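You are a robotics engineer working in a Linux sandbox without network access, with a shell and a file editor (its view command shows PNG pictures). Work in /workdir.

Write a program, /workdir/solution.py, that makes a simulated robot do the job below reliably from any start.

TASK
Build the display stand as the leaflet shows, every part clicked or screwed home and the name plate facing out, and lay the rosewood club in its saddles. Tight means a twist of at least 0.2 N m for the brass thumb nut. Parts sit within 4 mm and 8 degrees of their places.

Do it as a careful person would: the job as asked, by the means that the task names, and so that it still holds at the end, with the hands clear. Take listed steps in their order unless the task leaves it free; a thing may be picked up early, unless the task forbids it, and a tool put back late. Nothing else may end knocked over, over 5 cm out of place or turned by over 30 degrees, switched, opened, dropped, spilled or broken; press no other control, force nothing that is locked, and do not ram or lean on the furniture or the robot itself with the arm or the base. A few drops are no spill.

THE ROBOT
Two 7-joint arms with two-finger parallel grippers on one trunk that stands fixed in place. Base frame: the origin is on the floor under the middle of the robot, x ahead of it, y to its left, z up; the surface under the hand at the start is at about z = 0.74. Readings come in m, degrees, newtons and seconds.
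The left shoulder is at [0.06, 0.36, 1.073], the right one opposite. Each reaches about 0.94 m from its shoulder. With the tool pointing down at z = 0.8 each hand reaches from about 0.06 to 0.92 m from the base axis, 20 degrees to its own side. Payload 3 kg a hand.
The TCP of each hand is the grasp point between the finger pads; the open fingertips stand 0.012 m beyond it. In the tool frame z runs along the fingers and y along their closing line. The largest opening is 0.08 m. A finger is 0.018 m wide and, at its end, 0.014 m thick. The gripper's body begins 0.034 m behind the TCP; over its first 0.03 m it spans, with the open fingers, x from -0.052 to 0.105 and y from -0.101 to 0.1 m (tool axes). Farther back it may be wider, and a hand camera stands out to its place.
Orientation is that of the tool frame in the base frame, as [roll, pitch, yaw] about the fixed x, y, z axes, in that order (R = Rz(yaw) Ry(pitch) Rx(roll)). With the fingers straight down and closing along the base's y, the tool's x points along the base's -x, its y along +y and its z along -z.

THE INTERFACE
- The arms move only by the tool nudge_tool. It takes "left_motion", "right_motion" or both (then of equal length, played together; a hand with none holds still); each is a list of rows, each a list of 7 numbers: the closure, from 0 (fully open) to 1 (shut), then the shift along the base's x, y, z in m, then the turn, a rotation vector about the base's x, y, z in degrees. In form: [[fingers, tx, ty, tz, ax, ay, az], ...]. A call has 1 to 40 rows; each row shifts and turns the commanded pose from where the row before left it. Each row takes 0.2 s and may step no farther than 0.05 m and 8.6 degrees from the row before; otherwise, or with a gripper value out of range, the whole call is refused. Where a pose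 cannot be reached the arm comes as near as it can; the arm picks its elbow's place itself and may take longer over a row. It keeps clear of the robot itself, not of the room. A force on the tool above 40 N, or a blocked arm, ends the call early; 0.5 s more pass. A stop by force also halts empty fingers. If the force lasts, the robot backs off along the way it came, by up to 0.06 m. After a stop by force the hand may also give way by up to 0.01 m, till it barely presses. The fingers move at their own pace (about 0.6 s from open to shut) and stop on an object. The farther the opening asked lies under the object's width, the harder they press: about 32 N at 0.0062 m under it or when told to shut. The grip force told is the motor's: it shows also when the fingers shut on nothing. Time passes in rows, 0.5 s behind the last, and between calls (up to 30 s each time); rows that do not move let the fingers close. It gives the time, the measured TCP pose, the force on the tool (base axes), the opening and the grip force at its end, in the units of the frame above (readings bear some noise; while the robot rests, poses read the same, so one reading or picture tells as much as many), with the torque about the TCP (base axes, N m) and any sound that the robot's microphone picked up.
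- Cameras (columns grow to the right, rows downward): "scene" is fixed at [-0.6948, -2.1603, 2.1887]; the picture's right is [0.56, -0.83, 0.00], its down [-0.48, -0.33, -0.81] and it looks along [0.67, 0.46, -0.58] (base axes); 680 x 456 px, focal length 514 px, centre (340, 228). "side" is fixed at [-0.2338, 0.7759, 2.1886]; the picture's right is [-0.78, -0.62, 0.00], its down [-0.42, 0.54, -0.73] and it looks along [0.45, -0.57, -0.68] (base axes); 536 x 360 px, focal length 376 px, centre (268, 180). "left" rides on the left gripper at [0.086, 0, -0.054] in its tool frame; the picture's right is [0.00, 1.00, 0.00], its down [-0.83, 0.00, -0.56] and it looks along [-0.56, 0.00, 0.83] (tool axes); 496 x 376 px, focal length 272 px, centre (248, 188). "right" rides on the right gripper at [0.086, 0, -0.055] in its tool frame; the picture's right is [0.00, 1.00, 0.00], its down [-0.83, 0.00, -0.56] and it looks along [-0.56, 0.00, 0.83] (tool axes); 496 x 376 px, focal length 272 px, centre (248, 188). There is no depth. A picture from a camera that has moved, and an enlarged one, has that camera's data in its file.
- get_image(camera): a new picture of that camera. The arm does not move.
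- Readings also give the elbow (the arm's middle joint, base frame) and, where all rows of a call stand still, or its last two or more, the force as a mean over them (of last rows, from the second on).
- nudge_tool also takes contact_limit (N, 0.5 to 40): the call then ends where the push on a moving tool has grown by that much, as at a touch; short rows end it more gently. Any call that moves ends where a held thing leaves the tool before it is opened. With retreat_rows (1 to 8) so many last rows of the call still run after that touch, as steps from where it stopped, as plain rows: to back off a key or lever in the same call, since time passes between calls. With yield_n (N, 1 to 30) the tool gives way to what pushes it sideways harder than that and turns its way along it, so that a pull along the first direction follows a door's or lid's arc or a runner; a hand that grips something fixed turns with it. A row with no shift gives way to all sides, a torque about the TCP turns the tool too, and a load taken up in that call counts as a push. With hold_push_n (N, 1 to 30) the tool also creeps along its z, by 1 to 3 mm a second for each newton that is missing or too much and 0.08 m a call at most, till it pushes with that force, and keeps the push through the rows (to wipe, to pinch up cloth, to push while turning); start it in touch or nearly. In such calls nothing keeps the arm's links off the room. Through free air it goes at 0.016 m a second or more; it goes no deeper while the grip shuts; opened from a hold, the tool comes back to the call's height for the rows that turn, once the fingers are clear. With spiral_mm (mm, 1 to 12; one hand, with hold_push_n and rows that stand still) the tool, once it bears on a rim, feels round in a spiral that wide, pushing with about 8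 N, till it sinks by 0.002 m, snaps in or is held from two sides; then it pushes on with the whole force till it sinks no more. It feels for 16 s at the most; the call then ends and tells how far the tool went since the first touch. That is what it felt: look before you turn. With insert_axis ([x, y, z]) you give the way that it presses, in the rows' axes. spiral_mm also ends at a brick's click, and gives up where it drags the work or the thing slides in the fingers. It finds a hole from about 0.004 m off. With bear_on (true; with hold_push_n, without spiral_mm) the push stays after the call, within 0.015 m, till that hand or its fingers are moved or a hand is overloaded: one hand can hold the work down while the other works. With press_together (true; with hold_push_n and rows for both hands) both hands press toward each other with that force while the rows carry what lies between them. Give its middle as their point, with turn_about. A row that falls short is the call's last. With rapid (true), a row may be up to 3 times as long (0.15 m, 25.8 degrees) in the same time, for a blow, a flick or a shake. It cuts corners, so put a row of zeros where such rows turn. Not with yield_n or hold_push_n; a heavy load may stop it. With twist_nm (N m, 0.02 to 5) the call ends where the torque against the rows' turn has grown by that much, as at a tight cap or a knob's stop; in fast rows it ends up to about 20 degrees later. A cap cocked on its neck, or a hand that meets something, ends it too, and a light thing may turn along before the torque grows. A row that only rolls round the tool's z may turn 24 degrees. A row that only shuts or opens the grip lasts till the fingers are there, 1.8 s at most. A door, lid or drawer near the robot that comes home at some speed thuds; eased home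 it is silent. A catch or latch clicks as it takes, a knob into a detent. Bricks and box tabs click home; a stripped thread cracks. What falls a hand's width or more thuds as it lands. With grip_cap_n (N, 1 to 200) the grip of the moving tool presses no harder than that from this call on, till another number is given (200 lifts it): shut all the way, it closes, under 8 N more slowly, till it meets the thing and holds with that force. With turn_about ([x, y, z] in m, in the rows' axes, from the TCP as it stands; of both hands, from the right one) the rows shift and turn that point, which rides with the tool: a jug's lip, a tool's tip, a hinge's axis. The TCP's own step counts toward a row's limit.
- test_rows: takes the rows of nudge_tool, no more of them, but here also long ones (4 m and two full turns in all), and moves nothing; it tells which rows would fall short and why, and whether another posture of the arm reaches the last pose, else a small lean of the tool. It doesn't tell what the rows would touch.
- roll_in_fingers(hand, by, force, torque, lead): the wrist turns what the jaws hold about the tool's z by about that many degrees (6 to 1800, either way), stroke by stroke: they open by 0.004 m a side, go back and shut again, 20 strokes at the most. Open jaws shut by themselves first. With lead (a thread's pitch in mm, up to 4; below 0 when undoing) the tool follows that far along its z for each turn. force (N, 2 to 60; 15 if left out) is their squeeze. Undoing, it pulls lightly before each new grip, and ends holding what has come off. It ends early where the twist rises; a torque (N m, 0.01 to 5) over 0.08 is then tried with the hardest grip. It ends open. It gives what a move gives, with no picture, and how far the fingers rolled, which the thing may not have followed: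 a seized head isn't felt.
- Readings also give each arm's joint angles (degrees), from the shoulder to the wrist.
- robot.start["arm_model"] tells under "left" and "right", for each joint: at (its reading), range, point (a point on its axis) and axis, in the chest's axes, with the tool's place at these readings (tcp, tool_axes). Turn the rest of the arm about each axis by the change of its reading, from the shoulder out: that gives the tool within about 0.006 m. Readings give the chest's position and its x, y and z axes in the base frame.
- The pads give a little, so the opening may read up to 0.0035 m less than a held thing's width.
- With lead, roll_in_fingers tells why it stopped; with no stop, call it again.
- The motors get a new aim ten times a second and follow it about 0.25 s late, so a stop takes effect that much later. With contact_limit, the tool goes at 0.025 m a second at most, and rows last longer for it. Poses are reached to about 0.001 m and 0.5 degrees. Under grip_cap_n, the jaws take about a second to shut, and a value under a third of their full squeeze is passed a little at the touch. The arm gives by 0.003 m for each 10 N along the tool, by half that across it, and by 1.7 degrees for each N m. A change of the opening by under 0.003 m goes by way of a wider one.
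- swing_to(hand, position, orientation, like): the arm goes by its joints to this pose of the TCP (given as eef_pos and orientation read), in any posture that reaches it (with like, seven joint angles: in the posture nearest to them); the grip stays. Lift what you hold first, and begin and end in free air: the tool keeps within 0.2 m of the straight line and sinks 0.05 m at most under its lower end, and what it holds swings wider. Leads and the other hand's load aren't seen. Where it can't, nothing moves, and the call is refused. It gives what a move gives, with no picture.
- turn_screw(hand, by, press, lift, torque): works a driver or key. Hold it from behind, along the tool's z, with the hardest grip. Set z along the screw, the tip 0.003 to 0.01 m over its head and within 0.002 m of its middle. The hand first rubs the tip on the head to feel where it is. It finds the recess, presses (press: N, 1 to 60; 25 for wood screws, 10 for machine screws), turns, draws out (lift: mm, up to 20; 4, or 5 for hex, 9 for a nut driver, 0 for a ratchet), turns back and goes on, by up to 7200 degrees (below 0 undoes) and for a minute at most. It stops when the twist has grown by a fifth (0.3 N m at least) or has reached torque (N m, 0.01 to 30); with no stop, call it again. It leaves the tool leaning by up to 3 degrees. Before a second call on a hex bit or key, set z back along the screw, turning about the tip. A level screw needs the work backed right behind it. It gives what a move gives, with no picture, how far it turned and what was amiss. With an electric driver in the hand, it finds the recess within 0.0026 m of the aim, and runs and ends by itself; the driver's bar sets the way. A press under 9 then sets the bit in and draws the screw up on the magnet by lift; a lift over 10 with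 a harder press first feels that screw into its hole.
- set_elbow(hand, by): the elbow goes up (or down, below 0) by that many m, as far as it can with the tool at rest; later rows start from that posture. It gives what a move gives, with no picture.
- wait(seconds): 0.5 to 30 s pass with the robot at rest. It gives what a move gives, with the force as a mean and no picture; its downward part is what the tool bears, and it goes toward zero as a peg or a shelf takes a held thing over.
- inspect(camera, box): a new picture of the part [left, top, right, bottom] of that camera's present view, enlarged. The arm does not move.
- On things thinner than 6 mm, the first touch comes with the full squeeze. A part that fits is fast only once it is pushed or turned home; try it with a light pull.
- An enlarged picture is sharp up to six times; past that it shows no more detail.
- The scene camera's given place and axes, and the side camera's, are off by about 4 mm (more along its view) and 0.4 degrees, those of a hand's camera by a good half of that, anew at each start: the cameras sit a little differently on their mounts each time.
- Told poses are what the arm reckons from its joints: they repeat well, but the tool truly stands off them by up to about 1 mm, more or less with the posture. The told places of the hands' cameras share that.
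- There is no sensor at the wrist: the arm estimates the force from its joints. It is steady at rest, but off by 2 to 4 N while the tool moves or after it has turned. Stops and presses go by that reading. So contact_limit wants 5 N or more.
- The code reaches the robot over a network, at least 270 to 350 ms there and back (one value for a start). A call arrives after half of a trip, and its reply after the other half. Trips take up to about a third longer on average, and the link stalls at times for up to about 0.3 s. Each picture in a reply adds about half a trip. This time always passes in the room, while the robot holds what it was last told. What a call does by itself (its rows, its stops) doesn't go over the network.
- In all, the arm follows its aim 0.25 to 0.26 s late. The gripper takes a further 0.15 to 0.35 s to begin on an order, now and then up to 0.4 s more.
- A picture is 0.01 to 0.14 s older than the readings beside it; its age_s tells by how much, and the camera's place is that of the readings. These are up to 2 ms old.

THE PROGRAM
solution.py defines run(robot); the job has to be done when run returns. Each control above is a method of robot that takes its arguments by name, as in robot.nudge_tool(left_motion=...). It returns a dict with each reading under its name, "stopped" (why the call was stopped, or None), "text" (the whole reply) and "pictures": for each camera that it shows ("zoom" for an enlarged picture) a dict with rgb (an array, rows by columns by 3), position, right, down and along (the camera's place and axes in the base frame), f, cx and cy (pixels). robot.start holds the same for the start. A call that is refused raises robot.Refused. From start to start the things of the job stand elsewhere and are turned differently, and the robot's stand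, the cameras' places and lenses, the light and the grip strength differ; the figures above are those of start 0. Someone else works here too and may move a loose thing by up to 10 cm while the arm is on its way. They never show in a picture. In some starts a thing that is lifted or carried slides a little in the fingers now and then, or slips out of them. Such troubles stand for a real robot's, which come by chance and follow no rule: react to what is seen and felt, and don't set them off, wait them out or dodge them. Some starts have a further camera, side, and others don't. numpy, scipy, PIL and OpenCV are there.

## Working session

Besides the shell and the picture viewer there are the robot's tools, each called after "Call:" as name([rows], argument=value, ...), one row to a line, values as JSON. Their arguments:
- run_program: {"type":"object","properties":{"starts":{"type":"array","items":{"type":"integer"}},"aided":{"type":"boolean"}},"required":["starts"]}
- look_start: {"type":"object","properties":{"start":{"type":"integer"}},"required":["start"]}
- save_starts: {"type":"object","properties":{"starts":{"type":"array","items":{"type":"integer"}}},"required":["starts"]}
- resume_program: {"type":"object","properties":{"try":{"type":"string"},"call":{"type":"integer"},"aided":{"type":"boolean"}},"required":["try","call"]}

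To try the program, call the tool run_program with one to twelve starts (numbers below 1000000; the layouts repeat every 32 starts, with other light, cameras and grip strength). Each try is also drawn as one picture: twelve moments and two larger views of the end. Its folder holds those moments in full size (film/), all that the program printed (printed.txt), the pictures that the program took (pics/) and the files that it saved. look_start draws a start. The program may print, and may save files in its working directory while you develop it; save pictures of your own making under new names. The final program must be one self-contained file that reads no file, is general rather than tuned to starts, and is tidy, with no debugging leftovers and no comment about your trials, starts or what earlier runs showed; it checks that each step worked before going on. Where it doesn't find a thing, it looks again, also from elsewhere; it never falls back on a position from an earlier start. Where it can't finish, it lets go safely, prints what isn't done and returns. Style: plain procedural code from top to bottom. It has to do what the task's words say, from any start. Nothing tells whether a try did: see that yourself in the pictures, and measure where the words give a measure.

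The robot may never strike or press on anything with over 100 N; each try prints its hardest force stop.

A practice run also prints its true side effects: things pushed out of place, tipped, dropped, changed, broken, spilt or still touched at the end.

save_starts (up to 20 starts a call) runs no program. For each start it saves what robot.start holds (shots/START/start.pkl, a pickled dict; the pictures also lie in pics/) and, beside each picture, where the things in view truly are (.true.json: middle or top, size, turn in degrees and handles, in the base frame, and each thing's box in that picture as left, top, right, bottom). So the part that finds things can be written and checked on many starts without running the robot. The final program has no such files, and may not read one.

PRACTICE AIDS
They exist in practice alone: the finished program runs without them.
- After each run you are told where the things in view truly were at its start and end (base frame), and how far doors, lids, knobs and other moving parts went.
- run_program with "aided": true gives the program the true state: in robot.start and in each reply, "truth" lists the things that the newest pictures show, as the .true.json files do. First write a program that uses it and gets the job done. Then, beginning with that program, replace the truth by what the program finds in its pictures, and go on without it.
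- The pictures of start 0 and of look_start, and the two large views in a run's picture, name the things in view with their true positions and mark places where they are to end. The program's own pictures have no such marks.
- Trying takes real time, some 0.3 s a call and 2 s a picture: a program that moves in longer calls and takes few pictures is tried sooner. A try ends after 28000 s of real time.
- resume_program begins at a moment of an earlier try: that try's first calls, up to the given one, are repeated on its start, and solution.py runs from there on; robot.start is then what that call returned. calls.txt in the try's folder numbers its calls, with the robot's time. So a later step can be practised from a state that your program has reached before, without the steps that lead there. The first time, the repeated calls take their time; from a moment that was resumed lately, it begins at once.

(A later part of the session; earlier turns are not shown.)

```bash
cd /workdir && ls && wc -l src/*.py && cat build.py && cat src/dev_tools.py
```

```text
ba.py
build.py
cal31_left.npy
cal31_right.npy
clubfit.py
dev.py
dims.py
fing.py
fing2.py
fingfit.pkl
fingpts.pkl
geo.py
lib0.py
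m.png
m2.png
m3.png
map0.png
map1.png
maps.py
mont.py
o1.txt
pics
rows.pkl
rows32.pkl
rows33.pkl
rows38.pkl
rows43.pkl
runs
shots
sol.py
solution.py
src
src_v1
src_v2
start0
t.py
t10.py
t11.py
t12.py
t13.py
t14.py
t2.py
t3.py
t4.py
t5.py
t6.py
t7.py
t8.py
t9.py
t_mech.py
t_survey.py
tab.py
vis.py
x_hand.py
x_nut.py
x_pull.py
   67 src/a_frames.py
  314 src/b_shapes.py
  120 src/c_arms.py
  236 src/d_vision.py
  102 src/dev_tools.py
  267 src/e_finding.py
  277 src/f_planning.py
  188 src/g_looking.py
  342 src/h_steps.py
 1913 total
import sys,glob,re
# build.py final | build.py dev [extra files...]
mode=sys.argv[1]
files=sorted(glob.glob('/workdir/src/[a-z]_*.py'))
parts=[open(f).read().rstrip('\n') for f in files]
if mode!='final': parts+= [open('/workdir/src/dev_tools.py').read()]+[open(f).read() for f in sys.argv[2:]]
text='\n\n\n'.join(parts)+'\n'
if mode=='final': text=''.join(l for l in text.splitlines(True) if not l.rstrip().endswith('# DEV'))
open('/workdir/solution.py' if mode!='lib' else '/workdir/sol.py','w').write(text)
import pickle, time
np.set_printoptions(suppress=True, linewidth=200, precision=4)
NAMES = {'walnut plinth': 'plinth', 'red leather panel': 'panel', 'wooden token': 'token', 'silver washer': 'washer', 'name plate': 'plate', 'rosewood club': 'club', 'brass thumb nut': 'nut', 'silver concho': 'concho'}
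VERBOSE = [1]
import builtins, os
def print(*a, **k):
    if 'robot' not in cell: return builtins.print(*a, **k)
    with open('log.txt', 'a') as f: builtins.print(*a, file=f)
    t = str(a[0])
    if t.startswith(('Not done', 'The stand', '!')): builtins.print(*a)
def watch(T):
    seen = cell.setdefault('truth', [])
    for t in T:
        if 'yaw' in t and not any(o['name'] == t['name'] and np.abs(np.subtract(o['centre'], t['centre'])).max() < 0.003 and abs(o['tilt'] - t['tilt']) < 3 for o in seen):
            held = [p for p in cell['things'] if 'held' in p and p['kind'] == NAMES.get(t['name'], t['name'])]
            if cell['reading']['time_s'] > 100 and not held: print('        truth', t['name'], t['centre'], 'yaw', t['yaw'], 'tilt', t['tilt'])
            seen.append(t)
class Spy:
    def __init__(self, robot): self.robot, self.start, self.Refused = robot, robot.start, robot.Refused; self.n = 0
    def __getattr__(self, name):
        def call(**k):
            self.n += 1
            r = getattr(self.robot, name)(**k)
            if r.get('truth') and r.get('pictures'): cell['last truth'] = r['truth']; watch(r['truth'])
            return r
        return call
real_run = run
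def run(robot):
    real_run(Spy(robot))
def trace(name, arguments, reply):
    cell['calls'] = cell.get('calls', 0) + 1
    opts = {k: v for k, v in arguments.items() if 'motion' not in k}
    h = arguments.get('hand') or ('left' if 'left_motion' in arguments else 'right')
    known = ('eef_pos', 'orientation', 'ft_force', 'mean force', 'wrist_torque', 'finger_gap', 'grasp_force', 'joint angles', 'elbow', 'chest position', 'chest axes', 'time_s', 'truth', 'stops so far', 'head pan, tilt')
    extra = [l for l in reply['text'].split('\n') if l.strip() and not l.split(':')[0].endswith(known) and 'joints allow' not in l]
    extra = ' '.join(extra).replace('the force on the tool changed by as much as was asked', 'TOUCH').replace("; the commanded pose now lies on the row's line, as far along as the tool got", '').replace('; the commanded pose is now the measured one', '')
    if VERBOSE[0] > 1 or (VERBOSE[0] and (extra or reply['stopped'])):
        print('   ', f"#{cell['robot'].n}", round(reply['time_s'], 1), name[:5], h[0], ' '.join(f'{k[:6]}={np.round(v, 3) if k != "hand" else ""}' for k, v in opts.items()), (reading(h, 'eef_pos') * 1e3).round(1), 'F', reading(h, 'ft_force'), 'gap', round(reply[h + '_finger_gap'] * 1e3, 1), '|', extra[:330])
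def truth_things(T):
    out = []
    for t in T:
        kind = NAMES.get(t['name'], t['name'])
        if kind not in SHAPES: continue
        z = t['foot_top_z'][0]
        if kind == 'plinth': z += 0.024
        if kind == 'club': z = t['centre'][2] - 0.034
        if kind in SHAPES: out.append(dict(kind=kind, model=SHAPES[kind], pose=frame([*t['centre'][:2], z], turn('z', t['yaw'])), tilt=t['tilt']))
    return out
def shot(h, name, box=None):
    r = cell['robot'].get_image(camera=h) if box is None else cell['robot'].inspect(camera=h, box=box)
    pic = list(r['pictures'].values())[0]
    pic['tool'] = tool(h); pic['gap'] = float(reading(h, 'finger_gap')); pic['truth'] = r.get('truth'); pic['hand'] = h
    cv2.imwrite(name + '.png', pic['rgb'][:, :, ::-1]); pickle.dump(pic, open(name + '.pkl', 'wb'))
    return r
NOMINAL = frame((0.0857, 0, -0.0548), np.array([(0, 1, 0), (-0.8269, 0, -0.5623), (-0.5623, 0, 0.8269)]).T)
def keep(view, picture, hand):
    cell['shots'] = n = cell.get('shots', 0) + 1
    view['n'] = n
    pickle.dump(dict(rgb=picture['rgb'], f=picture['f'], cx=picture['cx'], cy=picture['cy'], tool=view['tool'], gap=float(reading(hand, 'finger_gap')), hand=hand, mount=cell['mount'][hand], truth=cell.get('last truth')), open(f'v{n:03d}.pkl', 'wb'))
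def load_view(f):
    p = pickle.load(open(f, 'rb'))
    cell.setdefault('mount', {h: NOMINAL for h in HANDS})
    if 'mount' in p: cell['mount'][p['hand']] = p['mount']
    v = make_view(p['hand'], p, p['tool'], p['gap']); v['rgb'] = p['rgb']; v['gap'] = p['gap']; v['hand'] = p['hand']; v['truth'] = p.get('truth')
    return v
def draw(view, items, sc=1.0, others=()):
    im = view['image'].clip(0, 255).astype(np.uint8)[:, :, ::-1].copy() if 'rgb' not in view else view['rgb'][:, :, ::-1].copy()
    im[~view['clear']] = im[~view['clear']] // 2 + np.array([0, 0, 60], np.uint8)
    im = cv2.resize(im, None, fx=sc, fy=sc, interpolation=cv2.INTER_CUBIC)
    for thing in items:
        P, T = visible_edges(thing, view, [o for o in others if o is not thing]); pose = thing['pose']
        for u in project(view, carry_points(pose, P)):
            cv2.circle(im, (int((u[0] * sc - .5) * 16), int((u[1] * sc - .5) * 16)), 10, (0, 255, 0), -1, cv2.LINE_AA, 4)
    return im
def montage(ims, cols, name='m.png'):
    ims = list(ims) + [ims[0] * 0] * (-len(ims) % cols)
    cv2.imwrite(name, np.vstack([np.hstack(ims[i:i + cols]) for i in range(0, len(ims), cols)]))
def report():
    print('table', cell['table'], 'top', table_corners())
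    for t in cell['things']: print('   ', t['kind'], (t['pose'][:3, 3] * 1e3).round(1), round(heading(t['pose'][:3, 0]), 1), t.get('note', ())[:2])
def note(what, thing, pose, share, rating, views):
    d = inverse(thing['pose']) @ pose
    print(f"      {what} {thing['kind']} v{views[-1].get('n')} share {share:.2f} rating {rating:.2f} moved", (d[:3, 3] * 1e3).round(1), Rotation.from_matrix(d[:3, :3]).as_rotvec(degrees=True).round(1))
    pickle.dump(dict(what=what, thing=thing, pose=pose, share=share, views=[v.get('n') for v in views], others=[o for o in cell['things'] if o['kind'] != thing['kind'] or apart(o['pose'], thing['pose']) > 0.02], table=cell['table']), open(f"n{views[-1].get('n'):03d}_{what}.pkl", 'wb'))

def snapshot(tag=''):
    n = cell['robot'].n
    state = {k: v for k, v in cell.items() if k not in ('robot', 'rated', 'overview', 'fits', 'fresh')}
    state['overview'] = [(v['n'], v['stop']) for v in cell['overview']]; state['home'] = cell.get('home', os.getcwd())
    state['overview'] = [(v.get('file', os.path.abspath(f"v{v['n']:03d}.pkl")), v['stop']) for v in cell['overview']]
    pickle.dump(state, open(f's{n:03d}.pkl', 'wb'))
    print('   snapshot', n, tag)
def restore(robot, folder, n):
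    cell.update(pickle.load(open(f'/workdir/runs/{folder}/s{n:03d}.pkl', 'rb')))
    cell.update(robot=Spy(robot), reading=robot.start); cell['robot'].n = n
    mounts = dict(cell['mount']); views = []
    for f, stop in cell['overview']:
        if not f.startswith('/workdir'): f = f'/workdir/runs/{folder}/' + os.path.basename(f)
        views.append(dict(load_view(f), stop=stop, file=f, n=0))
    cell['overview'] = views; cell['mount'] = mounts
    for t in cell['things']: t['model'] = SHAPES[t['kind']]
    for kind, foot, _ in cell['done']: join_stand(kind, np.array(foot) * MM)
```

```bash
cd /workdir && cat src/a_*.py src/b_*.py src/c_*.py
```

```text
"""Builds the display stand in the order of its leaflet and lays the club in its saddles.

Both hand cameras survey the table. Each part is then looked at closely, picked up (and passed to the other
hand by way of the table if one arm can't reach both of its places), sighted over its seat, pushed or screwed
home, and checked. Lengths are in m and angles in degrees, but the parts' shapes are given in mm.
"""
import itertools

import cv2
import numpy as np
from scipy.interpolate import CubicSpline
from scipy.spatial.transform import Rotation

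MM = 0.001
UP = np.array([0.0, 0.0, 1.0])
HANDS = ('left', 'right')
SIDE = {'left': 1, 'right': -1}

cell = {}  # the robot, its last readings and all that is known about the table


# ---------------------------------------------------------------- frames

def frame(position=(0, 0, 0), rotation=np.eye(3)):
    pose = np.eye(4)
    pose[:3, :3], pose[:3, 3] = rotation, position
    return pose


def turn(axes, degrees):
    return Rotation.from_euler(axes, degrees, degrees=True).as_matrix()


def inverse(pose):
    return np.linalg.inv(pose)


def carry_points(pose, points):
    return np.asarray(points) @ pose[:3, :3].T + pose[:3, 3]


def shifted(pose, offset):
    return frame(pose[:3, 3] + offset, pose[:3, :3])


def unit(vectors):
    return vectors / (np.linalg.norm(vectors, axis=-1, keepdims=True) + 1e-12)


def heading(vector):
    return np.degrees(np.arctan2(vector[1], vector[0]))


def wrap(degrees, period=360):
    return (degrees + period / 2) % period - period / 2


def lean(pose):
    return np.degrees(np.arccos(np.clip(pose[2, 2], -1, 1)))


def apart(pose, other):
    return np.linalg.norm(pose[:3, 3] - other[:3, 3])


def turn_between(pose, other):
    return Rotation.from_matrix(other[:3, :3] @ pose[:3, :3].T).as_rotvec(degrees=True)
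# ---------------------------------------------------------------- shapes
# An edge point is a row of: place, tangent, the normals of its two faces, radius of its rounding.
# A solid is a row of: centre, half sizes, radius of its upright corners, radius added all round.

def line(start, end, face_a, face_b, rounding=0.0, spacing=1.5):
    start, end = np.array(start, float), np.array(end, float)
    length = np.linalg.norm(end - start)
    count = int(np.clip(length / spacing, 3, 14 + length / 12))
    share = 0.5 + (np.arange(count) - (count - 1) / 2) / count * (1 - min(0.25, 1.5 / length))
    rest = np.r_[unit(end - start), face_a, face_b, rounding * MM]
    return np.c_[(start + share[:, None] * (end - start)) * MM, np.tile(rest, (count, 1))]


def rim(x, y, z, width, depth, up=1, side=1, rounding=0.0):
    """A level rectangle between a face that looks up or down and walls that look outward (side 1) or hide (0)."""
    corners = [(x + a * (width / 2 - rounding), y + b * (depth / 2 - rounding), z - up * rounding)
               for a, b in ((-1, -1), (1, -1), (1, 1), (-1, 1))]
    walls = [(0, -side, 0), (side, 0, 0), (0, side, 0), (-side, 0, 0)]
    return np.vstack([line(corners[i], corners[(i + 1) % 4], (0, 0, up), walls[i], rounding) for i in range(4)])


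def posts(x, y, low, high, width, depth, rounding=0.0):
    """The four upright edges of a block; with a rounding of half its width, the outline of a cylinder."""
    spots = [(a, b, x + a * (width / 2 - rounding), y + b * (depth / 2 - rounding)) for a in (-1, 1) for b in (-1, 1)]
    return np.vstack([line((u, v, low), (u, v, high), (a, 0, 0), (0, b, 0), rounding) for a, b, u, v in spots])


def ring(x, y, z, radius, up=1, side=1):
    angles = np.linspace(0, 2 * np.pi, int(16 + 2.4 * radius), endpoint=False)
    cos, sin, nil = np.cos(angles), np.sin(angles), np.zeros_like(angles)
    places = np.c_[x + radius * cos, y + radius * sin, z + nil] * MM
    return np.c_[places, -sin, cos, nil, nil, nil, up + nil, side * cos, side * sin, nil, nil]


def cylinder(low, high, radius):
    return [ring(0, 0, high, radius), ring(0, 0, low, radius, -1),
            posts(0, 0, low, high, 2 * radius, 2 * radius, radius)]


def tube(places, tangents, radii):
    """The outline of a round body, from points on its spine."""
    level = unit(np.cross(tangents, UP))
    upper = np.cross(level, tangents)
    return np.vstack([np.c_[places * MM, tangents, a * level, b * upper, radii * MM] for a in (-1, 1) for b in (-1, 1)])


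def ball(x, y, z, radius):
    angles = np.linspace(0, np.pi, 24, endpoint=False)
    return tube(np.tile([x, y, z], (24, 1)), np.c_[np.cos(angles), np.sin(angles), 0 * angles], np.full(24, radius))


def block(x, y, low, high, width, depth, corner=0.0):
    return np.array([x, y, (low + high) / 2, width / 2, depth / 2, (high - low) / 2, corner, 0]) * MM


def drum(x, y, low, high, radius):
    return block(x, y, low, high, 2 * radius, 2 * radius, radius)


def bead(x, y, z, radius):
    return np.array([x, y, z, 0, 0, 0, 0, radius]) * MM


def distance_to(solids, points):
    """The signed distance from each point to the nearest of the solids."""
    x, y, z = (np.abs(points[..., None, i] - solids[:, i]) - solids[:, 3 + i] for i in range(3))
    x, y = x + solids[:, 6], y + solids[:, 6]
    across = np.hypot(np.maximum(x, 0), np.maximum(y, 0)) + np.minimum(np.maximum(x, y), 0) - solids[:, 6]
    outside = np.hypot(np.maximum(across, 0), np.maximum(z, 0))
    return (outside + np.minimum(np.maximum(across, z), 0) - solids[:, 7]).min(-1)


def spots(xs, ys, zs):
    return np.array(list(itertools.product(xs, ys, zs)), float) * MM


def round_spots(radius, z):
    return ring(0, 0, z, radius)[::3, :3]


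def skin(low, high, spacing):
    """Points all over the faces of a box."""
    points = spots(*(np.linspace(a, b, int(np.ceil((b - a) / spacing)) + 1) for a, b in zip(low, high)))
    return points[((points == points.min(0)) | (points == points.max(0))).any(1)]


def shape(edges, solids, stuff, marks, period, **facts):
    """marks are points that show the colour of its stuff; period is the least turn that leaves it the same.

    Further facts: floors are the heights above the table at which it may stand; widths tell how thick it is for each
    yaw of the hand; handles are where it is held when upright, and waists where it is held as it lies; steady is the
    lean from which it falls back on its foot; a lathe part is round; one that clicks does so when it is home.
    """
    solids = np.array(solids)
    extent = solids[:, 3:6] + solids[:, 7:]
    bounds = np.array([(solids[:, :3] - extent).min(0), (solids[:, :3] + extent).max(0)])
    return dict(dict(floors=(0, 4), steady=0, lathe=False, clicks=False), edges=np.vstack(edges), solids=solids,
                bounds=bounds, stuff=stuff, marks=marks, period=period, **facts)


def plinth_shape():
    edges = [rim(0, 0, 0, 458, 128), rim(0, 0, -24, 470, 140, -1), rim(0, -44, 0, 111.2, 7.2, 1, 0),
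             rim(-175, 12, 0, 12.8, 18.8, 1, 0), rim(175, 12, 0, 20.8, 28.8, 1, 0)]
    solids = [block(0, 0, -24, 0, 458, 128), block(0, 0, -24, -12, 470, 140)]
    for side in (-1, 1):
        edges += [ring(110 * side, -42, 0, 4.4, 1, 0), ring(85 * side, 12, 24.2, 2.95),
                  posts(85 * side, 12, 1, 16, 8, 8, 4)]
        solids += [drum(85 * side, 12, 0, 24, 3.7)]
    return shape(edges, solids, 'walnut', spots((-210, -140, 140, 210), (-50, 0, 50), (0,)), 360, floors=(24,))


def leaflet_shape():
    edges = [line((-210, -96, 3), (210, -96, 3), (0, -0.9, 0.45), UP)]
    edges += [line((x, -96, 3), (x, 38, 265), (0, -0.9, 0.45), UP) for x in (-210, 210)]
    edges += [line((x, -86, 1), (x, 0, 1), UP, UP) for x in (-210, 210)]
    solids = [block(0, 0.255 * (z + 12), z, z + 12, 418, 192 - 0.51 * (z + 12)) for z in range(0, 264, 12)]
    marks = np.vstack([spots(range(-200, 201, 25), (y,), (z,)) for y, z in ((-93, 9), (-86, 22))])
    return shape(edges, solids, 'paper', marks, 360, floors=(0,))


def tray_shape(width, depth, edges, fittings):
    walls = [block(a * (width - 3) / 2, 0, 0, 12, 3, depth) for a in (-1, 1)]
    walls += [block(0, a * (depth - 3) / 2, 0, 12, width, 3) for a in (-1, 1)]
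    return shape([rim(0, 0, 12, width, depth), rim(0, 0, 0, width, depth, -1)] + edges,
                 [block(0, 0, 0, 4, width, depth)] + walls + fittings,
                 'plastic', spots((-70, 0, 70), (-145, -80, -20, 40, 90, 148), (4,)), 360, floors=(0,))


def brass_tray_shape():
    sockets = (-3, -135), (52, -122)
    fittings = [drum(52, y, 0, 18, 3) for y in (124, 62, 0, -60)] + [drum(x, y, 0, 15, 9) for x, y in sockets]
    fittings += [block(-42, y, 0, 11, 64, 8) for y in (-41, 89)]
    return tray_shape(180, 330, [ring(x, y, 15, r) for x, y in sockets for r in (4.6, 9)], fittings)


def pillar_tray_shape():
    fittings = [(-45, 116, 32, 39), (42, 116, 40, 49), (0, -115, 130, 20)]
    return tray_shape(170, 320, [rim(x, y, 16, width, depth) for x, y, width, depth in fittings],
                      [block(x, y, 0, 16, width, depth) for x, y, width, depth in fittings])


def panel_shape():
    edges = [rim(0, 0, 8, 230, 52), rim(0, 0, 0, 230, 52, -1), ring(0, 0, 8, 18.5, 1, 0),
             ring(-85, 0, 8, 4.4, 1, 0), ring(85, 0, 8, 4.4, 1, 0)]
    marks = spots((-105, -60, -35, 35, 60, 105), (-12, 12), (8,))
    return shape(edges, [block(0, 0, 0, 8, 230, 52)], 'red leather', marks, 180, floors=(0, 11), steady=20,
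                 widths={0: 52}, handles=[(x, 0, 13.5) for x in (0, 35, -35)],
                 waists=[(x, 0, 4) for x in (0, 35, -35, 70, -70)])


def washer_shape():
    edges = cylinder(0, 8, 18) + [ring(0, 0, 9, 5, 1, 0), ring(0, 0, 0, 5, -1, 0)]
    return shape(edges, [drum(0, 0, 0, 8, 18), drum(0, 0, 0, 8.8, 6)], 'silver', round_spots(11, 8.7), 0, lathe=True,
                 steady=40, widths={0: 36}, handles=[(0, 0, 12.7)], waists=[(0, 0, 4)])


def nut_shape():
    edges = cylinder(0.25, 13.25, 13.5) + [ring(0, 0, 0, 4.05, -1, 0)]
    return shape(edges, [drum(0, 0, 0, 13, 13.3), drum(0, 0, 13, 16, 6)], 'brass', round_spots(8, 16), 0, lathe=True,
                 steady=40, widths={0: 27}, handles=[(0, 0, 14)], waists=[(0, 0, 6.5)])


def token_shape():
    digits = [(-7.9, 1.35, -0.8, 1.35), (-7.9, 1.35, -8.5, -4.7), (-7, -8.9, -2.5, -8.9), (0.3, -9, 8.4, -9),
              (8.4, -9, 8.4, -6.2), (1.8, 1.2, 6.5, 1.3), (8.2, -0.8, 8.1, -2.8), (7.6, -3.8, 4.8, -6.1),
              (4.2, -2.6, 0.8, -6)]
    edges = cylinder(1, 21, 18) + [ring(0, 0, 22, 17), ring(0, 0, 0, 17, -1, 0)]
    edges += [line((a, b, 22), (c, d, 22), UP, UP, spacing=0.9) for a, b, c, d in digits]
    return shape(edges, [drum(0, 0, 1, 21, 18), drum(0, 0, 0, 22, 17)], 'pale wood', round_spots(15, 22), 360,
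                 lathe=True, steady=30, widths=dict.fromkeys(range(0, 360, 20), 36), handles=[(0, 0, 21.5)],
                 waists=[(0, 0, 11)])


def plate_shape():
    field = [(-52, -3, 15), (52, -3, 15), (52, -3, 37), (-52, -3, 37)]
    edges = [rim(0, 0, 40, 110, 6), posts(0, 0, 1, 40, 110, 6), rim(0, 0, 0, 110, 6, -1)]
    edges += [line(field[i - 1], field[i], (0, -1, 0), (0, -1, 0), spacing=4) for i in range(4)]
    return shape(edges, [block(0, 0, 0, 40, 110, 6)], 'brass', spots(range(-50, 51, 10), (0,), (40,)), 360,
                 widths={0: 6, 180: 6}, handles=[(x, 0, z) for z in (34, 43) for x in (0, -35, 35)],
                 waists=[(x, 0, 20) for x in (0, -25, 25, -47, 47)])


def concho_shape():
    edges = cylinder(10, 18.75, 14) + [ring(0, 0, 24, 4.65), posts(0, 0, 1, 9, 8, 8, 4), ring(0, 0, 1, 4, -1),
                                       ring(0, 0, 0, 3, -1, 0)]
    solids = [drum(0, 0, 0, 10, 3.6), drum(0, 0, 10, 18.75, 14), drum(0, 0, 18, 21, 9.5), bead(0, 0, 23, 4.2)]
    return shape(edges, solids, 'turquoise', round_spots(1.5, 27), 0, lathe=True, clicks=True, steady=40,
                 widths={0: 28}, handles=[(0, 0, 24)], waists=[(0, 0, 14.4)])


def pillar_shape(width, depth, tenon_width, tenon_depth):
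    edges = [rim(0, 0, 74, tenon_width - 2.4, tenon_depth - 2.4), rim(0, 0, 73, tenon_width, tenon_depth),
             posts(0, 0, 67, 73, tenon_width, tenon_depth), rim(0, 0, 66.5, tenon_width, tenon_depth, 1, 0),
             rim(0, 0, 66.5, width, depth, 1, 1, 2), posts(0, 0, 14, 64, width, depth, 2),
             rim(0, 0, 11.5, width, depth, -1, 1, 2), posts(0, 0, 1, 11.5, tenon_width, tenon_depth),
             rim(0, 0, 0.5, tenon_width, tenon_depth, -1)]
    solids = [block(0, 0, 12, 66, width - 0.6, depth - 0.6, 2), block(0, 0, 0, 73, tenon_width, tenon_depth)]
    marks = np.vstack([spots((-width / 2, width / 2), (0,), (25, 50)), spots((0,), (-depth / 2, depth / 2), (25, 50))])
    return shape(edges, solids, 'walnut', marks, 180, clicks=True, widths={0: depth, 90: width},
                 handles=[(0, 0, 55), (0, 0, 64)], waists=[(0, 0, z) for z in (39, 57, 21)])


def saddle_shape(width, depth, mortise_width, mortise_depth):
    edges = [rim(0, 0, 10, width, depth, 0), posts(0, 0, 0, 10, width, depth), rim(0, 0, 0, width, depth, -1),
             rim(0, 0, 14, width, depth, 1, 1, 1), rim(0, 0, 0, mortise_width, mortise_depth, -1, 0)]
    solids = [block(0, 0, 0, 13.5, width - 0.6, depth - 0.6)]
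    for y in (3.5 - depth / 2, depth / 2 - 3.5):
        edges += [rim(0, y, 25, width, 7, 1, 1, 2), posts(0, y, 15, 23, width, 7, 2)]
        solids += [block(0, y, 13, 24.4, width - 0.6, 6.4)]
    marks = spots((-width / 4, width / 4), (-depth / 5, 0, depth / 5), (14,))
    widths = {0: depth, 90: width} if depth < 70 else {90: width}
    return shape(edges, solids, 'tan leather', marks, 180, clicks=True, steady=30, widths=widths,
                 handles=[(0, 0, 13), (0, 0, 17)], waists=[(0, 0, 7), (0, 0, 12)])


def club_shape():
    knots = np.array([[-238, 9, 13, 11.7], [-200, 9.2, 13.2, 10.7], [-150, 9.6, 13.4, 10.9], [-75, 11, 13.9, 11.6],
                      [0, 14.1, 14.5, 12.5], [60, 17.6, 15.2, 13.8], [110, 21.6, 16, 15.5], [150, 23, 18.1, 18.8],
                      [185, 23.1, 21.2, 22], [210, 20.3, 25.7, 22.5]])
    spline, stations = CubicSpline(knots[:, 0], knots), np.linspace(-238, 205, 45)
    spine = spline(stations)
    edges = [tube(spine[:, :3], unit(spline(stations, 1)[:, :3]), spine[:, 3]), ball(217.5, -12.6, 34.3, 33.1)]
    solids = [bead(*point) for point in spine] + [bead(217.5, -12.6, 34.3, 33.1)]
    marks = (spine[:, :3] + spine[:, 3:] * UP)[::3] * MM
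    return shape(edges, solids, 'rosewood', marks, 360, floors=(0,), steady=20, widths={0: 34, 180: 34},
                 handles=[(95, 20.4, 16)], waists=[(95, 20.4, 16)])


SHAPES = {
    'plinth': plinth_shape(), 'leaflet': leaflet_shape(),
    'brass tray': brass_tray_shape(), 'pillar tray': pillar_tray_shape(),
    'panel': panel_shape(), 'washer': washer_shape(), 'nut': nut_shape(), 'token': token_shape(),
    'plate': plate_shape(), 'concho': concho_shape(), 'club': club_shape(),
    'slim pillar': pillar_shape(24, 30, 12, 18), 'stout pillar': pillar_shape(32, 40, 20, 28),
    'small saddle': saddle_shape(30, 58, 12.8, 18.8), 'large saddle': saddle_shape(56, 96, 20.8, 28.8),
}

# The range of each stuff's colour: red less green and green less blue, as shares of their sum, and brightness.
COLOURS = {
    'table top': ((0.0, 0.17), (0.06, 0.22), (80, 255)),
    'walnut': ((0.05, 0.30), (0.0, 0.18), (25, 170)),
    'paper': ((-0.03, 0.07), (-0.04, 0.035), (110, 255)),
    'plastic': ((-0.04, 0.06), (-0.06, 0.05), (30, 170)),
    'rosewood': ((0.08, 0.40), (-0.02, 0.12), (30, 170)),
    'red leather': ((0.22, 0.55), (-0.03, 0.12), (40, 190)),
    'brass': ((0.01, 0.25), (0.08, 0.28), (60, 240)),
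    'silver': ((-0.02, 0.13), (-0.05, 0.05), (80, 255)),
    'pale wood': ((0.01, 0.20), (0.03, 0.15), (70, 245)),
    'turquoise': ((-0.22, -0.03), (-0.04, 0.08), (80, 245)),
    'tan leather': ((0.06, 0.26), (0.08, 0.20), (70, 220)),
}

# The leaflet's steps: the part, where its foot ends up (mm from the middle of the plinth's top, x to the right
# and y to the back), and how far above that it first meets its stud, hole or tenon.
STEPS = [
    ('panel', (0, 12, 0), 24.5),
    ('washer', (85, 12, 8), 16.5), ('washer', (-85, 12, 8), 16.5),
    ('nut', (85, 12, 17), 8.7), ('nut', (-85, 12, 17), 8.7),
    ('token', (0, 12, 0), 8),
    ('plate', (0, -44, -12), 12),
    ('concho', (110, -42, -10), 10), ('concho', (-110, -42, -10), 10),
    ('slim pillar', (-175, 12, -11.5), 11.5), ('stout pillar', (175, 12, -11.5), 11.5),
    ('small saddle', (-175, 12, 55), 7.5), ('large saddle', (175, 12, 55), 7.5),
    ('club', (-23.5, 8.5, 68), 11),
]


def make_thing(kind, pose):
    return dict(kind=kind, model=SHAPES[kind], pose=pose)


def things_of(kind):
    return [thing for thing in cell['things'] if thing['kind'] == kind]


def others_than(*things):
    return [other for other in cell['things'] if not any(other is thing for thing in things)]


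def corners(thing, margin=0.0):
    low, high = thing['model']['bounds']
    return carry_points(thing['pose'], list(itertools.product(*zip(low - margin, high + margin))))


def middle(thing):
    return corners(thing).mean(0)


def span(model):
    return np.ptp(model['bounds'], axis=0).max()


def body_points(model, spacing=6):
    points = spots(*(np.linspace(a, b, int((b - a) / spacing) + 2) for a, b in model['bounds'].T / MM))
    return points[distance_to(model['solids'], points) < 0.001]


def at_rest(model, rotation):
    """The pose in which the shape, so turned, has its middle over the origin and its lowest point at height 0."""
    solids, upward = model['solids'], rotation[2]
    reach = (np.abs(upward) * (solids[:, 3:6] - solids[:, 6:7] * (1, 1, 0))).sum(1)
    reach += solids[:, 6] * np.hypot(*upward[:2]) + solids[:, 7]
    return frame((*-(rotation @ model['bounds'].mean(0))[:2], (reach - solids[:, :3] @ upward).max()), rotation)


def distance_from(things, points, limit=0.03):
    """The signed distance from each point to the nearest of the things, or the limit if that is less."""
    nearest = np.full(len(points), limit)
    for thing in things:
        local, (low, high) = carry_points(inverse(thing['pose']), points), thing['model']['bounds']
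        near = np.all((local > low - limit) & (local < high + limit), axis=1)
        if near.any():
            nearest[near] = np.minimum(nearest[near], distance_to(thing['model']['solids'], local[near]))
    return nearest
# ---------------------------------------------------------------- the arms

FINGERS_DOWN = np.diag([-1.0, 1.0, -1.0])
WIDEST = 0.08
WRIST_MIDDLE = -45


def tool_pose(position, yaw, pitch=0.0, roll=0.0):
    """Fingers down; at yaw 0 the camera is on the robot's side, and a pitch tips the fingers away from it."""
    tilt = Rotation.from_rotvec([roll, -pitch, 0], degrees=True).as_matrix()
    return frame(position, turn('z', yaw) @ tilt @ FINGERS_DOWN)


def yaw_at(hand, pose, wrist):
    return heading(pose[:3, 3] - cell['shoulder'][hand]) + wrist * SIDE[hand]


def tool_angles(hand, pose, wrist=WRIST_MIDDLE):
    """Yaw, pitch and roll, with the yaw counted within the turn that keeps the last joint nearest to wrist."""
    rotation = pose[:3, :3] @ FINGERS_DOWN
    yaw = heading((rotation[0, 0] + rotation[1, 1], rotation[1, 0] - rotation[0, 1]))
    roll, pitch, _ = Rotation.from_matrix(turn('z', -yaw) @ rotation).as_rotvec(degrees=True)
    expected = yaw_at(hand, pose, wrist)
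    return np.array([expected + wrap(yaw - expected), -pitch, roll])


def reading(hand, name):
    return np.array(cell['reading'][f'{hand}_{name}'])


def tool(hand):
    return frame(reading(hand, 'eef_pos'), turn('xyz', reading(hand, 'orientation')))


def finger_gap(hand):
    return float(reading(hand, 'finger_gap'))


def closure(hand):
    return float(1 - cell['opening'][hand] / WIDEST)


def command(name, **arguments):
    cell['reading'] = reply = getattr(cell['robot'], name)(**arguments)
    trace(name, arguments, reply)  # DEV
    cell['clicks'] += any(line.startswith('heard') and 'snap' in line for line in reply['text'].splitlines())
    for thing in cell['things']:
        if 'held' in thing:
            thing['pose'] = tool(thing['hand']) @ thing['held']
    return reply


def rows_through(hand, goals, pace, turn_pace=8):
    rows, last = [], tool(hand)
    start = np.r_[last[:3, 3], tool_angles(hand, last, reading(hand, 'joint angles')[6])]
    for goal in goals:
        change = np.r_[goal[:3, 3], tool_angles(hand, goal)] - start
        count = int(max(np.linalg.norm(change[:3]) / pace, np.abs(change[3:]).sum() / turn_pace)) + 1
        for step in range(1, count + 1):
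            between = start + change * step / count
            pose = tool_pose(between[:3], *between[3:])
            rows.append([closure(hand), *(pose[:3, 3] - last[:3, 3]), *turn_between(last, pose)])
            last = pose
        start = start + change
    return np.array(rows).tolist()


def still_rows(hand, count):
    return [[closure(hand), 0, 0, 0, 0, 0, 0]] * count


def nudge(hand, rows, **options):
    return command('nudge_tool', **{f'{hand}_motion': rows}, **options)


def move(hand, *goals, pace=0.04, settle=2, **options):
    """Takes the tool through the goals in straight lines; tells whether it came to the last of them."""
    rows = rows_through(hand, goals, pace) + still_rows(hand, settle)
    for first in range(0, len(rows), 40):
        if nudge(hand, rows[first:first + 40], **options)['stopped']:
            return False
    return apart(tool(hand), goals[-1]) < 0.004 and np.linalg.norm(turn_between(tool(hand), goals[-1])) < 3


def can_follow(hand, goals):
    for pace in (0.05, 0.08, 0.12, 0.2, 0.4):
        rows = rows_through(hand, goals, pace, 250 * pace)
        if len(rows) <= 40:
            text = cell['robot'].test_rows(**{f'{hand}_motion': rows})['text']  # DEV
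            if 'every row is in reach' not in text: print('    test', hand, len(rows), text[:260])  # DEV
            return 'every row is in reach' in text  # DEV
            return 'every row is in reach' in cell['robot'].test_rows(**{f'{hand}_motion': rows})['text']
    return False


def ask_gap(hand, gap):
    """Sets the opening that the next rows will ask for."""
    cell['opening'][hand] = min(gap, WIDEST)


def set_gap(hand, gap):
    ask_gap(hand, gap)
    nudge(hand, still_rows(hand, 1))
    return finger_gap(hand)


def reach_margin(hand, pose):
    """How far, in m, the wrist is from the nearer bound of the shell that it can move in."""
    along, shoulder = pose[:3, 2], cell['shoulder'][hand]
    flange = pose[:3, 3] - 0.207 * along
    inward = shoulder - flange
    stretch = np.linalg.norm(flange + 0.088 * unit(inward - along * (inward @ along)) - shoulder)
    return min(0.712 - stretch, stretch - 0.228)


def arm_ease(hand, pose):
    """1 where the arm takes the pose with ease, 0 at its limits."""
    wrist = abs(tool_angles(hand, pose)[0] - yaw_at(hand, pose, WRIST_MIDDLE))
    camera = np.linalg.norm((carry_points(pose, (0.105, 0, -0.09)) - cell['shoulder'][hand])[:2])
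    return min(reach_margin(hand, pose) / 0.025, (160 - wrist) / 25, (camera - 0.19) / 0.04, 1 - wrist / 3000)
```

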